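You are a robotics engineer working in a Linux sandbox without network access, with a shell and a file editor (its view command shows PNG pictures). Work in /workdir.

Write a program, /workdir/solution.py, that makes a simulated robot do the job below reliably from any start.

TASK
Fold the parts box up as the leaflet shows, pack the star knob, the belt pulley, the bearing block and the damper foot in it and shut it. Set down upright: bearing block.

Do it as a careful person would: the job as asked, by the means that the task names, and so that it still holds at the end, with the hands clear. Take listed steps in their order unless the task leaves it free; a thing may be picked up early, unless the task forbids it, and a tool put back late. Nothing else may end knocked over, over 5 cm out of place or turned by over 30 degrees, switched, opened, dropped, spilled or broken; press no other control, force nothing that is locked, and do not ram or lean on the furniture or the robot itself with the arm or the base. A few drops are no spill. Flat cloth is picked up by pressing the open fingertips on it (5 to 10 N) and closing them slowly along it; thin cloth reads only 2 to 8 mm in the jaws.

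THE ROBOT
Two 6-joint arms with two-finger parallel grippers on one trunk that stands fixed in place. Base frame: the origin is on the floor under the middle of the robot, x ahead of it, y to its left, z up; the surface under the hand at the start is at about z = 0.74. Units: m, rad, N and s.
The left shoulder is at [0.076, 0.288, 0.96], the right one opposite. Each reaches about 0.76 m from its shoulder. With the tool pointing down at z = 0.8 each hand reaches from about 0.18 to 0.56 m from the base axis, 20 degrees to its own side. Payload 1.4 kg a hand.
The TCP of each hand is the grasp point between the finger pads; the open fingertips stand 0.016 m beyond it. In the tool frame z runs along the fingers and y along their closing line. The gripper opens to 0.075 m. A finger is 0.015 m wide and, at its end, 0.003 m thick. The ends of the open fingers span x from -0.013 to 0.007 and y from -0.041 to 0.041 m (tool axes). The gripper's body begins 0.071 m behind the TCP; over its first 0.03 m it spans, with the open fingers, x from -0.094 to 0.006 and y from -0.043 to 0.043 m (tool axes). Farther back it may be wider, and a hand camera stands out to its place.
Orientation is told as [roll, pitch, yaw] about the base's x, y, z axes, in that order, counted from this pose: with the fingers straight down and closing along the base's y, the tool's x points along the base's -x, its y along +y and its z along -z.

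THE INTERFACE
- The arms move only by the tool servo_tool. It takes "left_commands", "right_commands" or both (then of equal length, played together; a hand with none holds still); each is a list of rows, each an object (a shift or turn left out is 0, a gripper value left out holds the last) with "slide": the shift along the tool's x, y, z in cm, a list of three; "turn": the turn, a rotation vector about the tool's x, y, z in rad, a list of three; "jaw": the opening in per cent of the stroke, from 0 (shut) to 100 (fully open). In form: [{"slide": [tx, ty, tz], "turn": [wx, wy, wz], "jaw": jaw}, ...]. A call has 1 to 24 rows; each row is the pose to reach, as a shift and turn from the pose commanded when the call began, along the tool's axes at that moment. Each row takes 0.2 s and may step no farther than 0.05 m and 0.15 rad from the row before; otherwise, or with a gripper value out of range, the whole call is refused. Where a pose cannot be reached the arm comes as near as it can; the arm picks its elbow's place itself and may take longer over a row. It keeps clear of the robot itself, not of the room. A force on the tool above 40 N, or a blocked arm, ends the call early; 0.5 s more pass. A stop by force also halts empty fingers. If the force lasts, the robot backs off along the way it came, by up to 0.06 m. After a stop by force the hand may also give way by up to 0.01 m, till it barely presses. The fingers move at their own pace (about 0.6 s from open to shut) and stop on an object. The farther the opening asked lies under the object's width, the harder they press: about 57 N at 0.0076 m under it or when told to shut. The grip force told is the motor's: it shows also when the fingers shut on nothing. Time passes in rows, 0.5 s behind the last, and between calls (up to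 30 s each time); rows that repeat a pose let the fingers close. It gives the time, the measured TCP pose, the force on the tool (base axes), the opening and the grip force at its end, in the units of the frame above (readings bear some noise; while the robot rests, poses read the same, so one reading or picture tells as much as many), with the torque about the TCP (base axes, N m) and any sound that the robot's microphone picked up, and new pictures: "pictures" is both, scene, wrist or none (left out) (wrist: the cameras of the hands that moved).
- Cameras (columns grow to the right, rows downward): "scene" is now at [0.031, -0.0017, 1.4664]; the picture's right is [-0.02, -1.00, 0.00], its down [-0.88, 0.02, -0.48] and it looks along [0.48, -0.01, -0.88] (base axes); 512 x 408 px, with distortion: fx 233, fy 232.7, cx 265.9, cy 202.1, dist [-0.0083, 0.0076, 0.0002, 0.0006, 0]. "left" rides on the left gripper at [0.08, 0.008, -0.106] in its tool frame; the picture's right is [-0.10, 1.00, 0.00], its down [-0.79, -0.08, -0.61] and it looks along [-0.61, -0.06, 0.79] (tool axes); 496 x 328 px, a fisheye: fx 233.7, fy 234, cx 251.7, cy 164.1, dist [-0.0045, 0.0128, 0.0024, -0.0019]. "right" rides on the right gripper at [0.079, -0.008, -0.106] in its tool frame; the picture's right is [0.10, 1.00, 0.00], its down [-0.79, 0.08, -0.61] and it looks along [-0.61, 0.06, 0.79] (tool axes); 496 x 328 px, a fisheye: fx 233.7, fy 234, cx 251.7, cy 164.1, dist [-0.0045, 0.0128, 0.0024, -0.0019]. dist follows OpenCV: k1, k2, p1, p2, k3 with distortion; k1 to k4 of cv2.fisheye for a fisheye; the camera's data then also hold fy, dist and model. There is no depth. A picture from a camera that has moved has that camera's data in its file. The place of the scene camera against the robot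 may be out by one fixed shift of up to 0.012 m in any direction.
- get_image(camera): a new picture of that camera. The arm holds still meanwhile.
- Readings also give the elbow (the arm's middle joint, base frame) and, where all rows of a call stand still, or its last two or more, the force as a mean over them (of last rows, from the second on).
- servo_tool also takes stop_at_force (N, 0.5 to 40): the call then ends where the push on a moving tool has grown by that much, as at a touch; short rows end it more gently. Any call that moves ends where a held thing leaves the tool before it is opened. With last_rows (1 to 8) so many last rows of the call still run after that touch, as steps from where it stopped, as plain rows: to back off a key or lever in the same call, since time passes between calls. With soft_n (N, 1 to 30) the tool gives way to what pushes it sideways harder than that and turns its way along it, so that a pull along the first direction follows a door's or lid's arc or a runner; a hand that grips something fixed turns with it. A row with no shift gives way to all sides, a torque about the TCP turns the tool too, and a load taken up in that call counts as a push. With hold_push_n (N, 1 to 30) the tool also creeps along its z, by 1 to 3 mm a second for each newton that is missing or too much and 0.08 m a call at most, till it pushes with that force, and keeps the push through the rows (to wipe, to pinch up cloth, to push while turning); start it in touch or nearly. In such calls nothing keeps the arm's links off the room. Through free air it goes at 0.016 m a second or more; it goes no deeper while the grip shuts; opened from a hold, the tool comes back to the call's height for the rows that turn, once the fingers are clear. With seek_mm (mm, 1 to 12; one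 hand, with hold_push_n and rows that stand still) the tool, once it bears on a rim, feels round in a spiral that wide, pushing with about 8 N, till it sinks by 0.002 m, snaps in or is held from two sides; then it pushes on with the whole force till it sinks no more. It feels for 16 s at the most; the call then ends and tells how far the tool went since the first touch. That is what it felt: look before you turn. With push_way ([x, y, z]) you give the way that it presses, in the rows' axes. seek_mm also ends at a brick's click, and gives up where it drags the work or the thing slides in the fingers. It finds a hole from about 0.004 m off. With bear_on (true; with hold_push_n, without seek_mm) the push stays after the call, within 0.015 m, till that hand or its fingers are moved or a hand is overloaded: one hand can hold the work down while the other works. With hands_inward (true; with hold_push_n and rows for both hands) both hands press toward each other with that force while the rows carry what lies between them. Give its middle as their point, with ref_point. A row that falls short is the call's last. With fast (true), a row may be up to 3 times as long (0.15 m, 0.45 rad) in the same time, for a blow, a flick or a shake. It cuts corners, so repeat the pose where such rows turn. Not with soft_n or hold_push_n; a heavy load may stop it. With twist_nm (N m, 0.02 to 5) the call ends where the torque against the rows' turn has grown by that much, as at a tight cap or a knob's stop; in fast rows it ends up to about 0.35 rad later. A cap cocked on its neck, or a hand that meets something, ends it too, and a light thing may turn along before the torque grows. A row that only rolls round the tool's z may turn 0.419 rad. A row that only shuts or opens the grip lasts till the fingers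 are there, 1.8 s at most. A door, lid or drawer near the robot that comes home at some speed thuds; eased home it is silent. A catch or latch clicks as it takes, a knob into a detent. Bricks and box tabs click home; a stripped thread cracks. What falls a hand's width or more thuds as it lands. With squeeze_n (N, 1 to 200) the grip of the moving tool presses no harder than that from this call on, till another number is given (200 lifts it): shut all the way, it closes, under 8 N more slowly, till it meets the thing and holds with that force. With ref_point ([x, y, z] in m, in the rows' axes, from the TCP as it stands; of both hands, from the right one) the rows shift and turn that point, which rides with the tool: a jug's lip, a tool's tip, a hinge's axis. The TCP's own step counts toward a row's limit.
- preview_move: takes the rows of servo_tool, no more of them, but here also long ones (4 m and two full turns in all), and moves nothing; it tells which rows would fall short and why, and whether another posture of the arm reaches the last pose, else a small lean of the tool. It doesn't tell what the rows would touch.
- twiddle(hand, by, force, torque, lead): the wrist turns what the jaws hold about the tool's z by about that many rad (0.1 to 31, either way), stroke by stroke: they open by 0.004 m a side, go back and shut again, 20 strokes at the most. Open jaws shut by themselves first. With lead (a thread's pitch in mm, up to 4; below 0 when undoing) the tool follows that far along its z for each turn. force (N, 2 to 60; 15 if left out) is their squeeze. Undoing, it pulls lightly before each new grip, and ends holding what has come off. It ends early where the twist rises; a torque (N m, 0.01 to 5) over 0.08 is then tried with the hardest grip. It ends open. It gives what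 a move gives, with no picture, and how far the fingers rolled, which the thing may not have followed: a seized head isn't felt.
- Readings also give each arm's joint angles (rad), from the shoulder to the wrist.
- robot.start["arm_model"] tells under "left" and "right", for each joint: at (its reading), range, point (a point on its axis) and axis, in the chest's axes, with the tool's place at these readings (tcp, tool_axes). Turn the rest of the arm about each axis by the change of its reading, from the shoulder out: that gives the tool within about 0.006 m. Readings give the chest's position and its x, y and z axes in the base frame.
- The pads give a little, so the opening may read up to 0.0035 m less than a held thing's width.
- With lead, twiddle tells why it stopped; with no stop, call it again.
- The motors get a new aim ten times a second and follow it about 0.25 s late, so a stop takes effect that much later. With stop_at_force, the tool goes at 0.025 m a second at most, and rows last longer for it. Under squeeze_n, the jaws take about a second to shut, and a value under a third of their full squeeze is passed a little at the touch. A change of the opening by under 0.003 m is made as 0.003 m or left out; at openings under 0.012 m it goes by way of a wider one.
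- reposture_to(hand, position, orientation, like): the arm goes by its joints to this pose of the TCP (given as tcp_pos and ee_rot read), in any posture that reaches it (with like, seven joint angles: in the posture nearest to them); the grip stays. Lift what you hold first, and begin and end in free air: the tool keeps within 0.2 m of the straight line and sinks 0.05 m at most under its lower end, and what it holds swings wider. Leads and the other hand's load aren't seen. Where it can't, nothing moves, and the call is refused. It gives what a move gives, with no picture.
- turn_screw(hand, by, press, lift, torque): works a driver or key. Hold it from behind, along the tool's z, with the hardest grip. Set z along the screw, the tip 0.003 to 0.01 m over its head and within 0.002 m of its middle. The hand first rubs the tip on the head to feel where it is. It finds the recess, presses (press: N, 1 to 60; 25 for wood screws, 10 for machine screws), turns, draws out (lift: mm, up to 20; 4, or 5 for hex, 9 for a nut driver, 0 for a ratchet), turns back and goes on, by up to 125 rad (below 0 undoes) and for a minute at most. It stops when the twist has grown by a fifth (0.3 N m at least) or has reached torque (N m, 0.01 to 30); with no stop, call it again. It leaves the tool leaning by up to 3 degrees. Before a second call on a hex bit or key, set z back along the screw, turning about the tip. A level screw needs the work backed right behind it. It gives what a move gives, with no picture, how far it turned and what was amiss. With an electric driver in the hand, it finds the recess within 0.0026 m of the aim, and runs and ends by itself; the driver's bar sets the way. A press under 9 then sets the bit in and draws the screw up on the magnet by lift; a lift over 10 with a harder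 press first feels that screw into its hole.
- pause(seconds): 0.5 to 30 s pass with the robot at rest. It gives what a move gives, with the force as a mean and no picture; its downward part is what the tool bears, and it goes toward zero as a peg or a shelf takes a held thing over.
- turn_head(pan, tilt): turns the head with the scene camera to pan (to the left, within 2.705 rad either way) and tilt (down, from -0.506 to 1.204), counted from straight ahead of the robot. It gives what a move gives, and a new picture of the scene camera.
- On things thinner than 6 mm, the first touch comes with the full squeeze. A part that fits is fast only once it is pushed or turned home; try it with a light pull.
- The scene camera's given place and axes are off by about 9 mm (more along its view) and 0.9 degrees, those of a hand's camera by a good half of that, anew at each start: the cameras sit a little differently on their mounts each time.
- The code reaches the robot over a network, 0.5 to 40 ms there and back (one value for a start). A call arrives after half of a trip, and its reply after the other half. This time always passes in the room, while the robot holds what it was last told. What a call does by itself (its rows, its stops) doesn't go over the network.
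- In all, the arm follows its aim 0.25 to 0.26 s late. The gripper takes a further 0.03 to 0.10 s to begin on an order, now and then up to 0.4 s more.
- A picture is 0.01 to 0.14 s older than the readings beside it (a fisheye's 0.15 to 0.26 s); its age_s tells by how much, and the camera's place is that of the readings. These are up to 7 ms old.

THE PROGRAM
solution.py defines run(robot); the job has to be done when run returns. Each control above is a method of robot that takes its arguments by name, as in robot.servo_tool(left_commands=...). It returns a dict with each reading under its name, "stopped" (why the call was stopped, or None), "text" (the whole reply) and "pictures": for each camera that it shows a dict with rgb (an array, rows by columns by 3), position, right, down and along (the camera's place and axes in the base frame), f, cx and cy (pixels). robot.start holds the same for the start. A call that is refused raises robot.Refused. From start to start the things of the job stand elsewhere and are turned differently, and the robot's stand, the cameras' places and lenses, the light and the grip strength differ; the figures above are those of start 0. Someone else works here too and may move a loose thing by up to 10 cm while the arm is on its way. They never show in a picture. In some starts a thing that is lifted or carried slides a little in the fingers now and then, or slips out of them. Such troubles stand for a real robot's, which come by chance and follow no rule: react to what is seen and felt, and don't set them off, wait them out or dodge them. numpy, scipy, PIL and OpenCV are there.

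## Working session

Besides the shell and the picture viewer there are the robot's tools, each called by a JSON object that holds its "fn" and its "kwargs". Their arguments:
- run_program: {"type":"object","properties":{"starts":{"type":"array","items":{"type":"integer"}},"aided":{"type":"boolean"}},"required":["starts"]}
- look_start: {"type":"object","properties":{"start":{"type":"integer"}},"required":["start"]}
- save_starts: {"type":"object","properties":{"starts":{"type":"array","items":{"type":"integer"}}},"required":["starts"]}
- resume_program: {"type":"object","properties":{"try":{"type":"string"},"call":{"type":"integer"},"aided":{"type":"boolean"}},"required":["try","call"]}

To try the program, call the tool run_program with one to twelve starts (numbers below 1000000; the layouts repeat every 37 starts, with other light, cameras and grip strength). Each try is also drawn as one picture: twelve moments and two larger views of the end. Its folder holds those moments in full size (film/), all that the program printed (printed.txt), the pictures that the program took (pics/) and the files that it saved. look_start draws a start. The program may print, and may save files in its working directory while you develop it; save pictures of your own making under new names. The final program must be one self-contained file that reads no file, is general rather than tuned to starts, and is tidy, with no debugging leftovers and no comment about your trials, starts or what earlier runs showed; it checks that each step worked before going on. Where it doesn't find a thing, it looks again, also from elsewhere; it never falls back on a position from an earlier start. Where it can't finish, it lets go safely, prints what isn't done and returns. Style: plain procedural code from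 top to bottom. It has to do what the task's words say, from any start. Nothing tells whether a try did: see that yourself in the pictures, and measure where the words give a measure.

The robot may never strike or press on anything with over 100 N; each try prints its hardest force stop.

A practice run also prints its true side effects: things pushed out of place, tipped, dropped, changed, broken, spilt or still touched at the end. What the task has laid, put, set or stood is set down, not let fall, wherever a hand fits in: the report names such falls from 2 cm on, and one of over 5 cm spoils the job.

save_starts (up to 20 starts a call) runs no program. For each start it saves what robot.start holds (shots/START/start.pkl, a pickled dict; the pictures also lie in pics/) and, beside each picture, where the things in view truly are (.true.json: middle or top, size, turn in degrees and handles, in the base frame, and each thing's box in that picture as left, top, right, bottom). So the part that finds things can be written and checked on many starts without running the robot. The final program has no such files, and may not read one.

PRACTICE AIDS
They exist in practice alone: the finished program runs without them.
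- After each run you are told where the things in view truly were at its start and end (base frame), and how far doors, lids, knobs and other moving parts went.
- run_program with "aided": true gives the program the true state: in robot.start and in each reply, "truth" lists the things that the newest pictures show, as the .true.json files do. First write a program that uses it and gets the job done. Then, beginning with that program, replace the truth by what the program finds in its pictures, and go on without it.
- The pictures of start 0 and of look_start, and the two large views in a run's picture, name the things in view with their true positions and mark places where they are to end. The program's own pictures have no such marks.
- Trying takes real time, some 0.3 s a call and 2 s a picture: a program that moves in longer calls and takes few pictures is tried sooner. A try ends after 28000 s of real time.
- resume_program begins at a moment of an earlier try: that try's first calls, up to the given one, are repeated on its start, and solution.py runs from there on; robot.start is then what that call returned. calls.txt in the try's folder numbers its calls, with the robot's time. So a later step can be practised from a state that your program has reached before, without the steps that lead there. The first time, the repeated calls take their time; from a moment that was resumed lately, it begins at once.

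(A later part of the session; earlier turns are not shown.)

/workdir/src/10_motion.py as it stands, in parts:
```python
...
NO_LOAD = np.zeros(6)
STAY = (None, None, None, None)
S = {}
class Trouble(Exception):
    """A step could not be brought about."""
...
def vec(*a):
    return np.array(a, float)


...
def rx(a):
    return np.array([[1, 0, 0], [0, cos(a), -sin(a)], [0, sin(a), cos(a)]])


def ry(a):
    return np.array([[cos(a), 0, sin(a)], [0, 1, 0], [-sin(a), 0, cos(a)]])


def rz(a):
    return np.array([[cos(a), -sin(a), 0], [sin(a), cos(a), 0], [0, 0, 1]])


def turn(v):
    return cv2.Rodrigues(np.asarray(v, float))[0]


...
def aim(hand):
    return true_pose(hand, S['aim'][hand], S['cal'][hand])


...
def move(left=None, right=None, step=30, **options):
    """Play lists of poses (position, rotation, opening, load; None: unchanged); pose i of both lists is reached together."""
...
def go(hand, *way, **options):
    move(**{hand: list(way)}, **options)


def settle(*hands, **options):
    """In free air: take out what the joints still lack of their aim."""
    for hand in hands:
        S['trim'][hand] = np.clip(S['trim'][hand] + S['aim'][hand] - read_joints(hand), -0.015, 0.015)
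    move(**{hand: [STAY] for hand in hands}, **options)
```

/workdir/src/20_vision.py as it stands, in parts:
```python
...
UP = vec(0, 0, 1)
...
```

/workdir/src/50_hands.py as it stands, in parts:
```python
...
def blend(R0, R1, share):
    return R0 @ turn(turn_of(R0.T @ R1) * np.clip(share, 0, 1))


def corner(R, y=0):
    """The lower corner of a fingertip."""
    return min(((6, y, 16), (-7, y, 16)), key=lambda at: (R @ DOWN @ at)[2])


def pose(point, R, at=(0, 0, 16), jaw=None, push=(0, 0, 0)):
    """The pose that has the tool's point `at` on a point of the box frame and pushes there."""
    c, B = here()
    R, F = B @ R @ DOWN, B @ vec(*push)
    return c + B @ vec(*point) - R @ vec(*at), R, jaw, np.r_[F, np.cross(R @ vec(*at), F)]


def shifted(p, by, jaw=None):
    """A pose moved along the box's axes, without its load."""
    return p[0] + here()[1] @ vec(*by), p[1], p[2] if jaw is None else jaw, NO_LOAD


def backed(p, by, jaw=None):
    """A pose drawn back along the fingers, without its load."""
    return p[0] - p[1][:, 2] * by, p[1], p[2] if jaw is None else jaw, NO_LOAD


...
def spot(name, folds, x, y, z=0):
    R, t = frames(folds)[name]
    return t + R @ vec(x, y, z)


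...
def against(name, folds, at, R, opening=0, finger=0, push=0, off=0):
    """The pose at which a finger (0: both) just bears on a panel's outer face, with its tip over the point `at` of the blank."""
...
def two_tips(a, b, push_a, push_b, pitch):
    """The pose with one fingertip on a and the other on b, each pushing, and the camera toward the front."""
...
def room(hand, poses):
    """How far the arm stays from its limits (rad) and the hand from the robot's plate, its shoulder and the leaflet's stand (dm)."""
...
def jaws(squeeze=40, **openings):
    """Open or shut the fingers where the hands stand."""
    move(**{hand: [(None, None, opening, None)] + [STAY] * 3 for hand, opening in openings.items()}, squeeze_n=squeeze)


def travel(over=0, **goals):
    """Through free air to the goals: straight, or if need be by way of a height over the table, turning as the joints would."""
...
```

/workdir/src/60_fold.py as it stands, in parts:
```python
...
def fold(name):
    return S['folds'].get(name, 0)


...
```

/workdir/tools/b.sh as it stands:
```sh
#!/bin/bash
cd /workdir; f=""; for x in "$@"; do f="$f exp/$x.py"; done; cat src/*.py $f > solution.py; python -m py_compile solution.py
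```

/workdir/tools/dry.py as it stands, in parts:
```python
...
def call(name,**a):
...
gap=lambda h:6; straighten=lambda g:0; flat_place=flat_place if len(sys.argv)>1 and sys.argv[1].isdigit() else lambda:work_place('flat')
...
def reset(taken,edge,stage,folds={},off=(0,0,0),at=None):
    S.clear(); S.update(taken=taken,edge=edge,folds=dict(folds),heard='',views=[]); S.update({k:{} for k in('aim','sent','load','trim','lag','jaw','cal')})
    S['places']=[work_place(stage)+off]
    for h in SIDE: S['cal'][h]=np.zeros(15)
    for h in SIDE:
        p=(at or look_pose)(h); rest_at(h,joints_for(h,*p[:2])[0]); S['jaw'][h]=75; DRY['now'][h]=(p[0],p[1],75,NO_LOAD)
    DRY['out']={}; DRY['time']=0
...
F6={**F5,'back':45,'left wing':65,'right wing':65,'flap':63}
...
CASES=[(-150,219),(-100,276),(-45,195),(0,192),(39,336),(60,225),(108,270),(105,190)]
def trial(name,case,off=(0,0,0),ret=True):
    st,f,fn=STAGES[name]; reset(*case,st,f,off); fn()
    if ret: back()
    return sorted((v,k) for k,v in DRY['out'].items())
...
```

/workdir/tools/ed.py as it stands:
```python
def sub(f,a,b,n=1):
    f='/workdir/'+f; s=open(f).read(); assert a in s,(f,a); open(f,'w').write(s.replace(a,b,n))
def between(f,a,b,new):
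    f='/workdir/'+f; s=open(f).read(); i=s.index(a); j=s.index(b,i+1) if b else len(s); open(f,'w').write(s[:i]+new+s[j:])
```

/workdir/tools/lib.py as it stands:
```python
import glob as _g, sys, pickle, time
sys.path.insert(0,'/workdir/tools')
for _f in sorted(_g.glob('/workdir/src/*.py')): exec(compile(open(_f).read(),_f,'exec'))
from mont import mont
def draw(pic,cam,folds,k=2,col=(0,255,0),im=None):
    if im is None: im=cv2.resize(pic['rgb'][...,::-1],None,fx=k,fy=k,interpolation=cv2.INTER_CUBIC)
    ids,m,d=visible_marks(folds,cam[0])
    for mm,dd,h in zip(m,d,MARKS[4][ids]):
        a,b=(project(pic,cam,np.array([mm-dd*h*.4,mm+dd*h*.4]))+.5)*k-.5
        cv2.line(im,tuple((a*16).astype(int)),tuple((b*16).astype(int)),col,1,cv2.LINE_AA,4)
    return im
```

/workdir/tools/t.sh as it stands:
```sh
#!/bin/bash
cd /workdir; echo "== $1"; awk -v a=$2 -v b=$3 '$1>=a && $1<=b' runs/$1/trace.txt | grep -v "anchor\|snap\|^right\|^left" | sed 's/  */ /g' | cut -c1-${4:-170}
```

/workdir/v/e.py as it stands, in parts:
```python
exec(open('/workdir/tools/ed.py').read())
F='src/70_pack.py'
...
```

```bash
cd /workdir; cp src/80_shut.py v/80_shut_left.py; cat > src/80_shut.py <<'E'


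# ---------------------------------------------------------------- shutting

def lid_folds(angle, wings=60):
    """The folds with the lid turned by angle from lying flat behind the box (180: shut)."""
    back = min(angle, 90)
    return {**S['folds'], 'back': back, 'lid': angle - back, 'left wing': wings, 'right wing': wings}


def astride(angle, wings, down=3, inward=0, ahead=6, up=0):
    """The right hand with one fingertip on the flap's root and the other on the right wing."""
    folds = lid_folds(angle, wings)
    on_top = spot('lid', folds, 50, 247.1) + [0, -ahead, up]
    return two_tips(spot('right wing', folds, 103.7, 212.8), on_top, vec(-inward, 0, 0), vec(0, 0, -down), 5)


def straddle(angle, wings, down=0, inward=0, off=0, along=90, x=56, wide=False, ahead=0):
    """The left hand with one fingertip on the lid and the other on the left wing, or wide of it."""
    folds = lid_folds(angle, wings)
    on_lid = spot('lid', folds, -x, 114.8 + along, -off) + [0, 5, 0]
    outer = on_lid + [-45, 0, -20] if wide else spot('left wing', folds, -103.7, 118.8 + along) + [0, 5, 0]
    return two_tips(on_lid, outer, vec(0, -ahead, -down), vec(inward, 0, 0), 8)


def stand_lid():
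    """The left hand holds the front wall; the right one pushes the lid over the vertical and pins it by the flap's root."""
    low, high = turn(np.radians([21, 44, 0])) @ rz(65), rx(5) @ ry(45) @ rz(90)
    R = ry(-35)

    def front(opening=0, down=0):
        return pose((-42, -68.2, 29), R, corner(R), opening, (0, 0, -down))

    def behind(angle, x, along, opening, push, off=0):
        return against('lid', lid_folds(angle), (x, 114.8 + along), blend(low, high, (angle - 45) / 50), opening, 1, push, off)

    def on_flap(angle, along, down, up=0):
        return pose(spot('flap', lid_folds(angle), 54, 247.1 + along) + UP * up, high, (0, 30, 16), 60, (0, 0, -down))

    first = behind(max(fold('back') + fold('lid') / 2 - 5, 39), 66, 55, 0, 0, 6)
    travel(100, left=backed(front(26), 45), right=shifted(first, (50, 0, 0)))
    settle('left')
    go('left', front(26), step=12)
    jaws(left=0)
    if not 5 < gap('left') < 16:
        raise Trouble('the front wall is not between the fingers')
    move(left=[front(0, 5)], right=[first], step=15)
    settle('right')
    keys = ((55, 66, 60, 0, 2), (70, 64, 72, 0, 2), (85, 60, 92, 20, 2), (100, 56, 108, 50, 2), (112, 54, 120, 60, 1.5))
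    S['folds'].update(back=90, lid=26)
    go('right', *[behind(*key) for key in keys], step=12)
    go('right', on_flap(113, 0, 0, 8), on_flap(113, 7, 0, 3), on_flap(116, 6, 3.5), step=12)
    jaws(left=26)
    go('left', backed(front(26), 30), shifted(backed(front(), 30), (-110, -10, 20)), step=20)


def wings_in():
    """Press both wings in beyond a right angle and lower the lid until they are between the side walls."""
    def play(*keys):
        move(right=[astride(angle, wings, right, inward, 4, up) for angle, wings, inward, right, up, _, _ in keys],
             left=[straddle(angle, wings - 8, left, inward * 0.9, off) for angle, wings, inward, _, _, left, off in keys], step=6)

    rest = min(fold('left wing'), fold('right wing'), 64)
    ready = straddle(122, rest - 15, off=8)
    move(right=[astride(118, rest - 15), astride(122, rest - 8)], left=[shifted(ready, (-50, 10, 25)), ready], step=20)
    settle('left')
    play((122, rest, 0, 3, 0, 0, 6), (122, 83, 2, 3, 0, 0, 4), (123, 105, 4.5, 3, 0, 0, 2), (125, 105, 4.5, 3, 0, 1, 0), (127, 105, 4.5, 1.5, 9, 2.5, 0))
    S['folds'].update({'lid': 64, 'left wing': 90, 'right wing': 90})
    play((135, 105, 4.5, 1.5, 9, 2.5, 0), (143, 105, 4.5, 1, 9, 2.5, 0), (151, 102, 4, 1, 9, 2.5, 0))
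    play((153, 82, 0, 0, 9, 3, 0), (154, 72, 0, 0, 9, 3, 0))


def flap_in():
    """The left hand bears on the lid while the right one pushes the flap behind the front wall; then the lid is pressed home."""
    def bear(angle, down, ahead=0, off=0, along=55):
        return straddle(angle, 70, down, 0, off, along, 52, True, ahead)

    def tuck(y, z, push=0):
        return pose((5, y, z), rx(15) @ ry(40) @ rz(180), (6, -2.6, 16), 0, (0, push, 0))

    right = (*aim('right'), None, NO_LOAD)
    move(right=[shifted(right, (20, 0, 25)), shifted(right, (40, -50, 30), 0)], left=[bear(155, 3, along=90), bear(159, 4, along=90)], step=12)
    go('right', tuck(-110, 85), tuck(-105, 56), step=20)
    settle('right')
    go('left', bear(158, 0, off=4, along=90), bear(158, 0, off=5), bear(158, 0), bear(158, 5), step=12)
    move(right=[tuck(-80, 56), tuck(-67, 56, 3), tuck(-55, 56, 5)], left=[bear(158, 5), bear(158, 6, 1.5), bear(158, 7, 2.5)], step=5)
    move(right=[tuck(-56, 55, 5), tuck(-60, 54, 5)], left=[bear(164, 11, 2), bear(170, 12, 2)], step=3)
    S['folds'].update(lid=90, flap=90)
    move(right=[tuck(-75, 56), tuck(-95, 70)], left=[bear(172, 11)], step=8)
    go('left', bear(176, 13), bear(180, 17), STAY, step=4)
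    call('pause', seconds=6)
    go('left', bear(180, 0), bear(180, 0, off=60), step=10)


def shut_lid(attempt):
    stand_lid()
    wings_in()
    flap_in()
E
python tools/dry.py shut -p; python - <<'E'
import sys; sys.argv=['x']
exec(open('/workdir/tools/dry.py').read().split("if __name__")[0])
import itertools
for c in CASES: print(c,[(k,v) for (v,l),k in trial('shut',c)[:9] if ':' not in k])
E
```

```text
shut 56s r:flap@87 all -150:-16 108:-16 | r:right wing@47 all -150:-15 108:-15 | l:flap@67 all -150:-13 108:-13 | l:lid@67 all -150:-1 108:-1 | rtray@41 -45:-4 0:-10 39:-10 60:-10 108:-10 105:-10 | rreach@47 39:7 108:4 | lq6@54 39:9 60:-5 108:-25 105:-24 | rreach@48 105:6
(-150, 219) [('arms', 13), ('rtray', 16), ('rplate', 22), ('rtable', 35)]
(-100, 276) [('arms', 13), ('rtray', 15), ('rplate', 22), ('rtable', 35)]
(-45, 195) [('rtray', -4), ('arms', 13), ('rplate', 22), ('rtable', 35)]
(0, 192) [('rtray', -10), ('arms', 13), ('rplate', 22), ('lq6', 25)]
(39, 336) [('rtray', -10), ('rreach', 7), ('lq6', 9), ('arms', 13)]
(60, 225) [('rtray', -10), ('lq6', -5), ('arms', 13), ('rplate', 22), ('rreach', 27)]
(108, 270) [('lq6', -25), ('rtray', -10), ('rreach', 4), ('rplate', 22), ('arms', 26)]
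(105, 190) [('lq6', -24), ('rtray', -10), ('rreach', 6), ('rplate', 22), ('arms', 26)]
```

```bash
cd /workdir; python - <<'E'
import sys; sys.argv=['x']
exec(open('/workdir/tools/dry.py').read().split("if __name__")[0])
for c in CASES[3:]:
  reset(*c,'shut',F6)
  for x in (-42,-20):
    print(c,x,[(l,t,round(room('left',[pose((x,-68,29),rx(t)@ry(-l)),backed(pose((x,-68,29),rx(t)@ry(-l)),45)]),2)) for t in (0,6,-6) for l in (35,25,15,5)])
E
```

```text
(0, 192) -42 [(35, 0, np.float64(0.64)), (25, 0, np.float64(0.71)), (15, 0, np.float64(0.8)), (5, 0, np.float64(0.84)), (35, 6, np.float64(0.54)), (25, 6, np.float64(0.6)), (15, 6, np.float64(0.7)), (5, 6, np.float64(0.8)), (35, -6, np.float64(0.75)), (25, -6, np.float64(0.82)), (15, -6, np.float64(0.81)), (5, -6, np.float64(0.71))]
(0, 192) -20 [(35, 0, np.float64(0.66)), (25, 0, np.float64(0.75)), (15, 0, np.float64(0.85)), (5, 0, np.float64(0.82)), (35, 6, np.float64(0.56)), (25, 6, np.float64(0.64)), (15, 6, np.float64(0.75)), (5, 6, np.float64(0.8)), (35, -6, np.float64(0.77)), (25, -6, np.float64(0.86)), (15, -6, np.float64(0.82)), (5, -6, np.float64(0.7))]
(39, 336) -42 [(35, 0, np.float64(0.58)), (25, 0, np.float64(0.71)), (15, 0, np.float64(0.83)), (5, 0, np.float64(0.82)), (35, 6, np.float64(0.58)), (25, 6, np.float64(0.69)), (15, 6, np.float64(0.75)), (5, 6, np.float64(0.83)), (35, -6, np.float64(0.57)), (25, -6, np.float64(0.69)), (15, -6, np.float64(0.74)), (5, -6, np.float64(0.68))]
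(39, 336) -20 [(35, 0, np.float64(0.67)), (25, 0, np.float64(0.79)), (15, 0, np.float64(0.89)), (5, 0, np.float64(0.81)), (35, 6, np.float64(0.66)), (25, 6, np.float64(0.71)), (15, 6, np.float64(0.78)), (5, 6, np.float64(0.88)), (35, -6, np.float64(0.66)), (25, -6, np.float64(0.77)), (15, -6, np.float64(0.75)), (5, -6, np.float64(0.67))]
(60, 225) -42 [(35, 0, np.float64(0.49)), (25, 0, np.float64(0.65)), (15, 0, np.float64(0.71)), (5, 0, np.float64(0.77)), (35, 6, np.float64(0.49)), (25, 6, np.float64(0.55)), (15, 6, np.float64(0.59)), (5, 6, np.float64(0.67)), (35, -6, np.float64(0.49)), (25, -6, np.float64(0.64)), (15, -6, np.float64(0.77)), (5, -6, np.float64(0.73))]
(60, 225) -20 [(35, 0, np.float64(0.59)), (25, 0, np.float64(0.67)), (15, 0, np.float64(0.73)), (5, 0, np.float64(0.82)), (35, 6, np.float64(0.52)), (25, 6, np.float64(0.56)), (15, 6, np.float64(0.62)), (5, 6, np.float64(0.71)), (35, -6, np.float64(0.58)), (25, -6, np.float64(0.72)), (15, -6, np.float64(0.79)), (5, -6, np.float64(0.73))]
(108, 270) -42 [(35, 0, np.float64(0.26)), (25, 0, np.float64(0.44)), (15, 0, np.float64(0.61)), (5, 0, np.float64(0.7)), (35, 6, np.float64(0.24)), (25, 6, np.float64(0.44)), (15, 6, np.float64(0.56)), (5, 6, np.float64(0.59)), (35, -6, np.float64(0.28)), (25, -6, np.float64(0.45)), (15, -6, np.float64(0.6)), (5, -6, np.float64(0.73))]
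(108, 270) -20 [(35, 0, np.float64(0.36)), (25, 0, np.float64(0.54)), (15, 0, np.float64(0.68)), (5, 0, np.float64(0.73)), (35, 6, np.float64(0.35)), (25, 6, np.float64(0.54)), (15, 6, np.float64(0.57)), (5, 6, np.float64(0.62)), (35, -6, np.float64(0.37)), (25, -6, np.float64(0.53)), (15, -6, np.float64(0.68)), (5, -6, np.float64(0.73))]
(105, 190) -42 [(35, 0, np.float64(0.28)), (25, 0, np.float64(0.46)), (15, 0, np.float64(0.62)), (5, 0, np.float64(0.71)), (35, 6, np.float64(0.25)), (25, 6, np.float64(0.45)), (15, 6, np.float64(0.56)), (5, 6, np.float64(0.6)), (35, -6, np.float64(0.3)), (25, -6, np.float64(0.46)), (15, -6, np.float64(0.61)), (5, -6, np.float64(0.73))]
(105, 190) -20 [(35, 0, np.float64(0.38)), (25, 0, np.float64(0.55)), (15, 0, np.float64(0.68)), (5, 0, np.float64(0.74)), (35, 6, np.float64(0.37)), (25, 6, np.float64(0.54)), (15, 6, np.float64(0.57)), (5, 6, np.float64(0.63)), (35, -6, np.float64(0.39)), (25, -6, np.float64(0.55)), (15, -6, np.float64(0.69)), (5, -6, np.float64(0.73))]
```

```bash
cd /workdir; python - <<'E'
exec(open('/workdir/tools/ed.py').read())
f='src/80_shut.py'
sub(f,"R = ry(-35)","R = ry(-30)")
sub(f,"shifted(backed(front(), 30), (-110, -10, 20)), step=20)","pose((-100, -75, 75), R @ rz(15), jaw=0), pose((-160, -75, 80), R @ rz(55)), step=20)")
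E
python tools/dry.py shut -p; tools/b.sh r0 s2
```

```text
shut 56s r:flap@87 all -150:-16 108:-16 | r:right wing@47 all -150:-15 108:-15 | l:flap@53 all -150:-14 108:-14 | l:lid@67 all -150:-1 108:-1 | rtray@41 -45:-4 0:-10 39:-10 60:-10 108:-10 105:-10 | rreach@47 39:7 108:4 | rreach@48 105:6
```

{"fn": "resume_program", "kwargs": {"try": "082_start22", "call": 354, "aided": true}}

```text
start 22: the program ran to its end; ended at 912 s after 39 calls; force stops 0; side effects: none; picture: runs/089_start22/film.png
truly, at the start (base frame, m): parts box middle [0.263, 0.244, 0.741], turned -93.0 degrees; star knob middle [0.23, 0.017, 0.756], turned -92.0 degrees; parts box inside top [0.265, 0.244, 0.743], turned -93.0 degrees; belt pulley middle [0.228, -0.055, 0.755], turned -92.0 degrees; bearing block middle [0.328, 0.014, 0.758], turned -2.0 degrees; damper foot middle [0.326, -0.058, 0.756], turned -92.0 degrees; order tray middle [0.279, -0.021, 0.747], turned -92.0 degrees; parts box back wall middle [0.356, 0.238, 0.741], turned to -0.0 degrees (shut 90.0, open 0.0); parts box left side middle [0.27, 0.352, 0.741], turned to 0.0 degrees (shut 90.0, open 0.0); parts box left back ear middle [0.362, 0.346, 0.741], turned to 0.0 degrees (shut 90.0, open 0.0); parts box front wall middle [0.17, 0.249, 0.741], turned to -0.0 degrees (shut 90.0, open 0.0); parts box right side middle [0.257, 0.136, 0.741], turned to 0.0 degrees (shut 90.0, open 0.0); parts box right back ear middle [0.349, 0.13, 0.741], turned to 0.0 degrees (shut 90.0, open 0.0); parts box left front ear middle [0.174, 0.357, 0.741], turned to -0.0 degrees (shut 90.0, open 0.0); parts box lid middle [0.444, 0.233, 0.741], turned to -0.0 degrees (shut 90.0, open 0.0); parts box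 left lid wing middle [0.453, 0.331, 0.741], turned to 0.0 degrees (shut 90.0, open 0.0)
truly, at the end (base frame, m): parts box middle [0.4, 0.162, 0.741], turned -81.0 degrees; parts box left lid wing middle [0.388, 0.244, 0.775], turned to 87.5 degrees (shut 90.0, open 0.0); parts box lid flap middle [0.325, 0.151, 0.788], turned to 35.0 degrees (shut 90.0, open 0.0); parts box wall top middle [0.332, 0.152, 0.785], turned to 78.0 degrees (shut 90.0, open 0.0); parts box lid middle [0.405, 0.163, 0.79], turned to 85.2 degrees (shut 90.0, open 0.0); parts box right lid wing middle [0.414, 0.081, 0.775], turned to 87.5 degrees (shut 90.0, open 0.0); parts box left side middle [0.386, 0.248, 0.763], turned to 90.0 degrees (shut 90.0, open 0.0); parts box right side middle [0.413, 0.077, 0.763], turned to 90.0 degrees (shut 90.0, open 0.0); parts box front wall middle [0.329, 0.151, 0.763], turned to 89.5 degrees (shut 90.0, open 0.0); order tray middle [0.279, -0.02, 0.747], turned -92.0 degrees; box leaflet middle [0.611, 0.548, 0.873], turned -98.0 degrees; shirt basket middle [0.33, -0.29, 0.77], turned -90.0 degrees; blue t-shirt middle [0.338, -0.299, 0.777], its own corners (two of the hem, then the upper outer ends) [[0.314, -0.328, 0.745], [0.325, -0.269, 0.745], [0.308, -0.21, 0.745], [0.384, -0.345, 0.745]], the middle of its top edge [0.352, -0.272, 0.804], 19% lying open; folded blue t-shirt middle [0.305, 0.645, 0.771], turned -89.0 degrees; folded blue t-shirt middle [0.315, 0.649, 0.75], turned -91.0 degrees
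truly, parts that move: parts box back wall turns from 90 (shut) to 0 (open) degrees: -0 at the start, -0 to 90.6 on the way, 89.7 at the end; parts box left side turns from 90 (shut) to 0 (open) degrees: 0 at the start, 0 to 90.1 on the way, 90 at the end; parts box left back ear turns from 90 (shut) to 0 (open) degrees: 0 at the start, 0 to 90.1 on the way, 89.5 at the end; parts box front wall turns from 90 (shut) to 0 (open) degrees: -0 at the start, -0 to 90 on the way, 89.5 at the end; parts box right side turns from 90 (shut) to 0 (open) degrees: 0 at the start, 0 to 90.1 on the way, 90 at the end; parts box right back ear turns from 90 (shut) to 0 (open) degrees: 0 at the start, 0 to 90.1 on the way, 89.5 at the end; parts box left front ear turns from 90 (shut) to 0 (open) degrees: -0 at the start, -0 to -0 on the way, -0 at the end; parts box lid turns from 90 (shut) to 0 (open) degrees: -0 at the start, -0 to 86.9 on the way, 85.2 at the end
393:RBE90 LID85 FL35 LW88 RW88 d[11 -3  9];
```

```bash
cd /workdir; tools/t.sh 089_start22 354 420
```

```text
== 089_start22
355 travel<stand_lid:15 L[-61,-42,120] e0,1,-1 F0,3,0 g25 R[86,55,121] e0,0,0 F-1,2,0 g0 
356 travel<stand_lid:15 L[-60,-65,90] e0,0,0 F-1,3,0 g25 R[113,162,93] e0,1,0 F2,-5,1 g0 
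357 travel<stand_lid:15 L[-59,-68,71] e0,0,-0 F0,1,2 g25 R[116,175,30] e0,-1,-0 F1,-2,2 g0 
358 settle<stand_lid:16 L[-59,-68,71] e0,-1,-2 F0,0,-0 g25 
359 stand_lid:17 L[-37,-68,32] e0,-1,1 F-1,1,-1 g25 
360 jaws<stand_lid:18 L[-37,-68,32] e0,-1,0 F0,-1,2 g9 IW101 
361 stand_lid:21 L[-37,-68,32] e0,-1,0 F-1,-1,9 g9 R[66,175,30] e-1,-1,0 F3,-4,1 g0 
362 settle<stand_lid:22 R[66,175,30] e0,-2,-2 F0,-2,1 g0 
363 stand_lid:25 R[64,134,101] e1,-3,-2 F3,-4,-0 g0 RBE87 BW56 LID18 
364 stand_lid:25 R[74,62,135] e1,-1,-2 F-2,5,-0 g50 LID25 
365 stand_lid:25 R[75,35,138] e0,0,-2 F-1,4,0 g60 RBE89 
366 stand_lid:26 R[75,9,144] e1,-1,-3 F-2,3,2 g60 LBE89 LID31 FL70 
367 jaws<stand_lid:27 L[-37,-68,32] e-1,-2,-2 F-1,0,2 g26 WT78 
368 stand_lid:28 L[-130,-75,78] e0,1,-0 F2,-2,-0 g0 
369 stand_lid:28 L[-160,-75,80] e1,2,-0 F0,-2,-0 g0 BW84 
370 wings_in:8 L[-134,14,133] e0,0,-1 F0,-3,-1 g39 R[74,9,143] e2,-2,-2 F4,-4,2 g60 LID33 
371 wings_in:8 L[-77,26,121] e0,1,-1 F-1,4,0 g49 R[73,1,138] e1,-3,-3 F-1,2,2 g60 LID38 FL67 LW62 
372 settle<wings_in:9 L[-77,26,121] e0,1,-0 F0,0,-0 g49 
373 wings_in:10 L[-68,13,112] e-1,0,-1 F-3,0,3 g34 R[64,-8,135] e1,1,-5 F3,0,1 g58 BW88 FL59 LW98 RW97 box d0,1,2 
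374 wings_in:12 L[-69,-7,84] e0,0,-1 F-2,-1,2 g34 R[64,-34,101] e2,1,-3 F4,-2,-1 g58 LID58 RW98 box d0,1,2 
375 wings_in:12 L[-69,-9,80] e1,0,-0 F-2,0,3 g34 R[64,-36,96] e2,1,-3 F3,-1,1 g58 LID60 box d0,1,2 
376 wings_in:13 L[-74,-10,77] e2,2,0 F-3,3,2 g42 R[70,-38,91] e0,3,-0 F0,0,-1 g64 LID62 LW88 RW88 box d0,1,2 
377 flap_in:9 L[-74,-7,68] e1,2,-1 F0,1,3 g50 R[110,-88,121] e0,2,-0 F1,-2,-1 g0 BW91 LID68 box d0,1,2 
378 flap_in:10 R[30,-107,97] e1,1,-2 F2,-2,1 g0 box d0,1,2 
379 flap_in:10 R[0,-109,59] e-2,1,-1 F0,1,2 g0 box d0,1,2 
380 settle<flap_in:11 R[0,-109,59] e2,0,-3 F-3,0,-2 g0 box d0,1,2 
381 flap_in:12 L[-75,26,57] e0,0,-2 F0,0,3 g50 box d0,1,2 
382 flap_in:13 L[-75,26,57] e1,1,-2 F1,2,5 g50 R[0,-71,59] e6,0,-3 F2,-4,0 g0 FL69 box d1,6,5 
383 flap_in:13 L[-75,26,57] e1,2,-2 F-1,4,6 g50 R[0,-59,59] e10,-1,-6 F4,-6,-2 g0 FL80 box d3,10,7 
384 flap_in:14 L[-75,23,46] e2,5,1 F-2,1,17 g50 R[0,-64,57] e14,-4,-10 F0,-3,-6 g0 LID75 FL61 box d4,12,8 
385 flap_in:16 L[-74,22,44] e1,3,-4 F-1,2,4 g50 R[0,-99,73] e1,1,1 F-2,1,0 g0 LID84 FL47 box d2,11,9 
386 flap_in:17 L[-75,22,36] e1,3,-0 F-3,2,18 g50 LID86 FL23 box d3,11,9 
387 flap_in:18 FL17 box d3,11,9 
388 flap_in:19 L[-75,22,86] e3,0,2 F0,0,-2 g50 FL35 box d3,11,9 
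389 flap_in:19 L[-75,22,96] e3,1,1 F0,1,-2 g50 box d3,11,9 
390 travel<look:1 L[-71,3,115] e1,0,1 F0,1,-1 g75 R[26,-68,101] e1,1,-0 F3,-3,0 g75 box d3,11,9 
391 travel<look:1 L[-65,-21,140] e0,0,1 F0,-1,-1 g75 R[60,-29,138] e0,1,-1 F4,-3,-0 g75 box d3,11,9 
392 travel<look:1 L[-65,-24,143] e0,0,1 F-1,0,-2 g75 R[65,-25,143] e-1,0,1 F3,-2,-0 g75 box d3,11,9 
```

```bash
cd /workdir; python - <<'E'
exec(open('/workdir/tools/ed.py').read())
f='src/80_shut.py'
between(f,"    def bear(angle, down","    call('pause', seconds=6)",'''    def bear(angle, down, ahead=0, off=0, along=50):
        return straddle(angle, 70, down, 0, off, along, 52, True, ahead)

    def tuck(angle, flap, push=0, along=26, off=0):
        return against('flap', {**lid_folds(angle), 'flap': flap}, (0, 247.1 + along), rx(15) @ ry(40) @ rz(180), 0, 0, push, off)

    right, ready = (*aim('right'), None, NO_LOAD), tuck(158, min(fold('flap'), 60) - 8, off=6)
    move(right=[shifted(right, (20, 0, 25)), shifted(right, (40, -50, 30), 0)], left=[bear(155, 3, along=90), bear(158, 4, along=90)], step=12)
    go('right', shifted(ready, (0, -12, 20)), ready, step=20)
    settle('right')
    go('left', bear(157, 0, off=4, along=90), bear(157, 0, off=5), bear(157, 0), bear(157, 5), step=12)
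    move(right=[tuck(158, 62), tuck(158, 76, 2), tuck(158, 90, 4), tuck(158, 106, 5.5)],
         left=[bear(157, 5), bear(157, 5, 1), bear(157, 6, 2), bear(157, 8, 3.5)], step=4)
    move(right=[tuck(163, 104, 5.5), tuck(169, 97, 5.5, 17)], left=[bear(163, 11, 3.5), bear(170, 12, 3)], step=3)
    S['folds'].update(lid=90, flap=90)
    move(right=[tuck(169, 97, 0, 15, 10), shifted(tuck(169, 97, 0, 15, 30), (0, 0, 20))], left=[bear(173, 12)], step=8)
    go('left', bear(177, 14), bear(180, 18), STAY, step=4)
''')
E
python tools/dry.py shut; tools/b.sh r0 s2
```

```text
shut 56s rtray@41 -45:-4 0:-10 39:-10 60:-10 108:-10 105:-10 | rreach@47 39:7 108:4 | rreach@48 105:6
```

{"fn": "resume_program", "kwargs": {"try": "082_start22", "call": 354, "aided": true}}

```text
start 22: the program ran to its end; ended at 913 s after 39 calls; force stops 0; side effects: none; picture: runs/090_start22/film.png
truly, at the start (base frame, m): parts box middle [0.263, 0.244, 0.741], turned -93.0 degrees; star knob middle [0.23, 0.017, 0.756], turned -92.0 degrees; parts box inside top [0.265, 0.244, 0.743], turned -93.0 degrees; belt pulley middle [0.228, -0.055, 0.755], turned -92.0 degrees; bearing block middle [0.328, 0.014, 0.758], turned -2.0 degrees; damper foot middle [0.326, -0.058, 0.756], turned -92.0 degrees; order tray middle [0.279, -0.021, 0.747], turned -92.0 degrees; parts box back wall middle [0.356, 0.238, 0.741], turned to -0.0 degrees (shut 90.0, open 0.0); parts box left side middle [0.27, 0.352, 0.741], turned to 0.0 degrees (shut 90.0, open 0.0); parts box left back ear middle [0.362, 0.346, 0.741], turned to 0.0 degrees (shut 90.0, open 0.0); parts box front wall middle [0.17, 0.249, 0.741], turned to -0.0 degrees (shut 90.0, open 0.0); parts box right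 side middle [0.257, 0.136, 0.741], turned to 0.0 degrees (shut 90.0, open 0.0); parts box right back ear middle [0.349, 0.13, 0.741], turned to 0.0 degrees (shut 90.0, open 0.0); parts box left front ear middle [0.174, 0.357, 0.741], turned to -0.0 degrees (shut 90.0, open 0.0); parts box lid middle [0.444, 0.233, 0.741], turned to -0.0 degrees (shut 90.0, open 0.0); parts box left lid wing middle [0.453, 0.331, 0.741], turned to 0.0 degrees (shut 90.0, open 0.0)
truly, at the end (base frame, m): parts box middle [0.392, 0.158, 0.741], turned -85.0 degrees; belt pulley middle [0.364, 0.199, 0.754], turned -135.0 degrees; parts box lid flap middle [0.333, 0.154, 0.802], turned to 87.1 degrees (shut 90.0, open 0.0); parts box left lid wing middle [0.389, 0.241, 0.787], turned to 87.5 degrees (shut 90.0, open 0.0); parts box right lid wing middle [0.403, 0.076, 0.787], turned to 87.5 degrees (shut 90.0, open 0.0); parts box lid middle [0.402, 0.159, 0.802], turned to 79.7 degrees (shut 90.0, open 0.0); parts box wall top middle [0.324, 0.153, 0.785], turned to 78.0 degrees (shut 90.0, open 0.0); parts box left side middle [0.385, 0.245, 0.763], turned to 90.0 degrees (shut 90.0, open 0.0); parts box right side middle [0.399, 0.072, 0.763], turned to 90.0 degrees (shut 90.0, open 0.0); parts box inner wall middle [0.327, 0.153, 0.765], turned to 100.9 degrees (shut 90.0, open 0.0); parts box front wall middle [0.32, 0.153, 0.763], turned to 89.4 degrees (shut 90.0, open 0.0); order tray middle [0.279, -0.02, 0.747], turned -92.0 degrees; box leaflet middle [0.611, 0.548, 0.873], turned -98.0 degrees; shirt basket middle [0.33, -0.29, 0.77], turned -90.0 degrees; blue t-shirt middle [0.338, -0.299, 0.777], its own corners (two of the hem, then the upper outer ends) [[0.314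, -0.328, 0.745], [0.325, -0.269, 0.745], [0.308, -0.21, 0.745], [0.384, -0.345, 0.745]], the middle of its top edge [0.352, -0.272, 0.804], 19% lying open; folded blue t-shirt middle [0.305, 0.645, 0.771], turned -89.0 degrees
truly, parts that move: parts box back wall turns from 90 (shut) to 0 (open) degrees: -0 at the start, -0 to 90.6 on the way, 85.4 at the end; parts box left side turns from 90 (shut) to 0 (open) degrees: 0 at the start, 0 to 90.1 on the way, 90 at the end; parts box left back ear turns from 90 (shut) to 0 (open) degrees: 0 at the start, 0 to 90 on the way, 89.2 at the end; parts box front wall turns from 90 (shut) to 0 (open) degrees: -0 at the start, -0 to 90 on the way, 89.4 at the end; parts box right side turns from 90 (shut) to 0 (open) degrees: 0 at the start, 0 to 90.1 on the way, 90 at the end; parts box right back ear turns from 90 (shut) to 0 (open) degrees: 0 at the start, 0 to 89.5 on the way, 89.5 at the end; parts box left front ear turns from 90 (shut) to 0 (open) degrees: -0 at the start, -0 to -0 on the way, -0 at the end; parts box lid turns from 90 (shut) to 0 (open) degrees: -0 at the start, -0 to 79.8 on the way, 79.7 at the end
393:LID80 FL87 LW88 RW88 d[ 3 -7  4];
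```

```bash
cd /workdir; tools/t.sh 090_start22 373 420
```

```text
== 090_start22
373 wings_in:10 L[-68,13,112] e-2,-1,-1 F-2,-1,3 g36 R[64,-8,135] e2,2,-7 F3,1,1 g58 BW90 LID39 FL59 LW93 RW94 box d0,2,2 
374 wings_in:12 L[-69,-7,84] e0,0,-1 F-2,1,1 g34 R[64,-34,101] e1,1,-3 F2,0,-1 g58 LID58 LW98 RW98 box d-1,2,2 
375 wings_in:12 L[-69,-9,80] e0,0,-1 F-2,0,3 g34 R[64,-36,96] e1,2,-3 F2,1,0 g58 LID60 box d-1,2,2 
376 wings_in:13 L[-74,-10,77] e2,2,0 F-1,2,1 g41 R[70,-38,91] e0,2,-0 F0,0,-1 g64 LID62 LW88 RW88 box d-1,2,2 
377 flap_in:9 L[-74,-6,70] e1,2,-1 F1,0,3 g50 R[110,-88,121] e0,1,-0 F0,1,-1 g0 LID67 box d-1,1,2 
378 flap_in:10 R[30,-91,114] e0,2,-1 F0,-1,1 g0 box d-1,1,2 
379 flap_in:10 R[0,-80,92] e-1,2,-2 F2,-1,1 g0 box d-1,1,2 
380 settle<flap_in:11 R[0,-80,92] e0,0,-3 F-3,1,-1 g0 box d-1,1,2 
381 flap_in:12 L[-74,31,56] e0,-1,-1 F0,1,2 g50 box d-1,1,2 
382 flap_in:13 L[-74,31,56] e-1,-3,-3 F0,5,3 g50 R[0,-63,71] e1,2,0 F3,-5,1 g0 LID72 FL90 box d-2,2,3 
383 flap_in:13 L[-74,31,56] e-2,-3,-4 F0,-1,3 g50 R[0,-59,69] e2,4,1 F2,-5,1 g0 FL94 box d-2,5,5 
384 flap_in:15 L[-74,28,45] e-1,0,1 F-6,2,20 g50 R[0,-65,53] e0,6,5 F2,-2,2 g0 LID74 box d-2,5,5 
385 flap_in:17 L[-74,27,42] e-1,2,4 F-8,1,21 g50 R[0,-95,77] e1,0,-0 F2,-1,0 g0 FL93 box d-2,5,5 
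386 flap_in:18 L[-74,27,36] e-1,1,4 F-10,0,30 g50 BW85 LID80 FL87 box d-2,5,5 
387 flap_in:19 box d-1,5,5 
388 flap_in:20 L[-74,27,86] e2,1,2 F-1,0,-1 g50 box d7,3,4 
389 flap_in:20 L[-74,27,96] e2,0,1 F-1,0,-1 g50 box d7,3,4 
390 travel<look:1 L[-71,6,115] e1,0,1 F-1,1,-1 g75 R[26,-66,103] e-1,-1,-0 F1,0,0 g75 box d7,3,4 
391 travel<look:1 L[-65,-21,140] e0,0,2 F-1,-2,-0 g75 R[60,-29,138] e-1,-1,-0 F3,-5,-2 g75 box d7,3,4 
392 travel<look:1 L[-65,-24,143] e1,0,2 F0,2,0 g75 R[65,-25,143] e0,-1,0 F4,-3,-0 g75 box d7,3,4 
```

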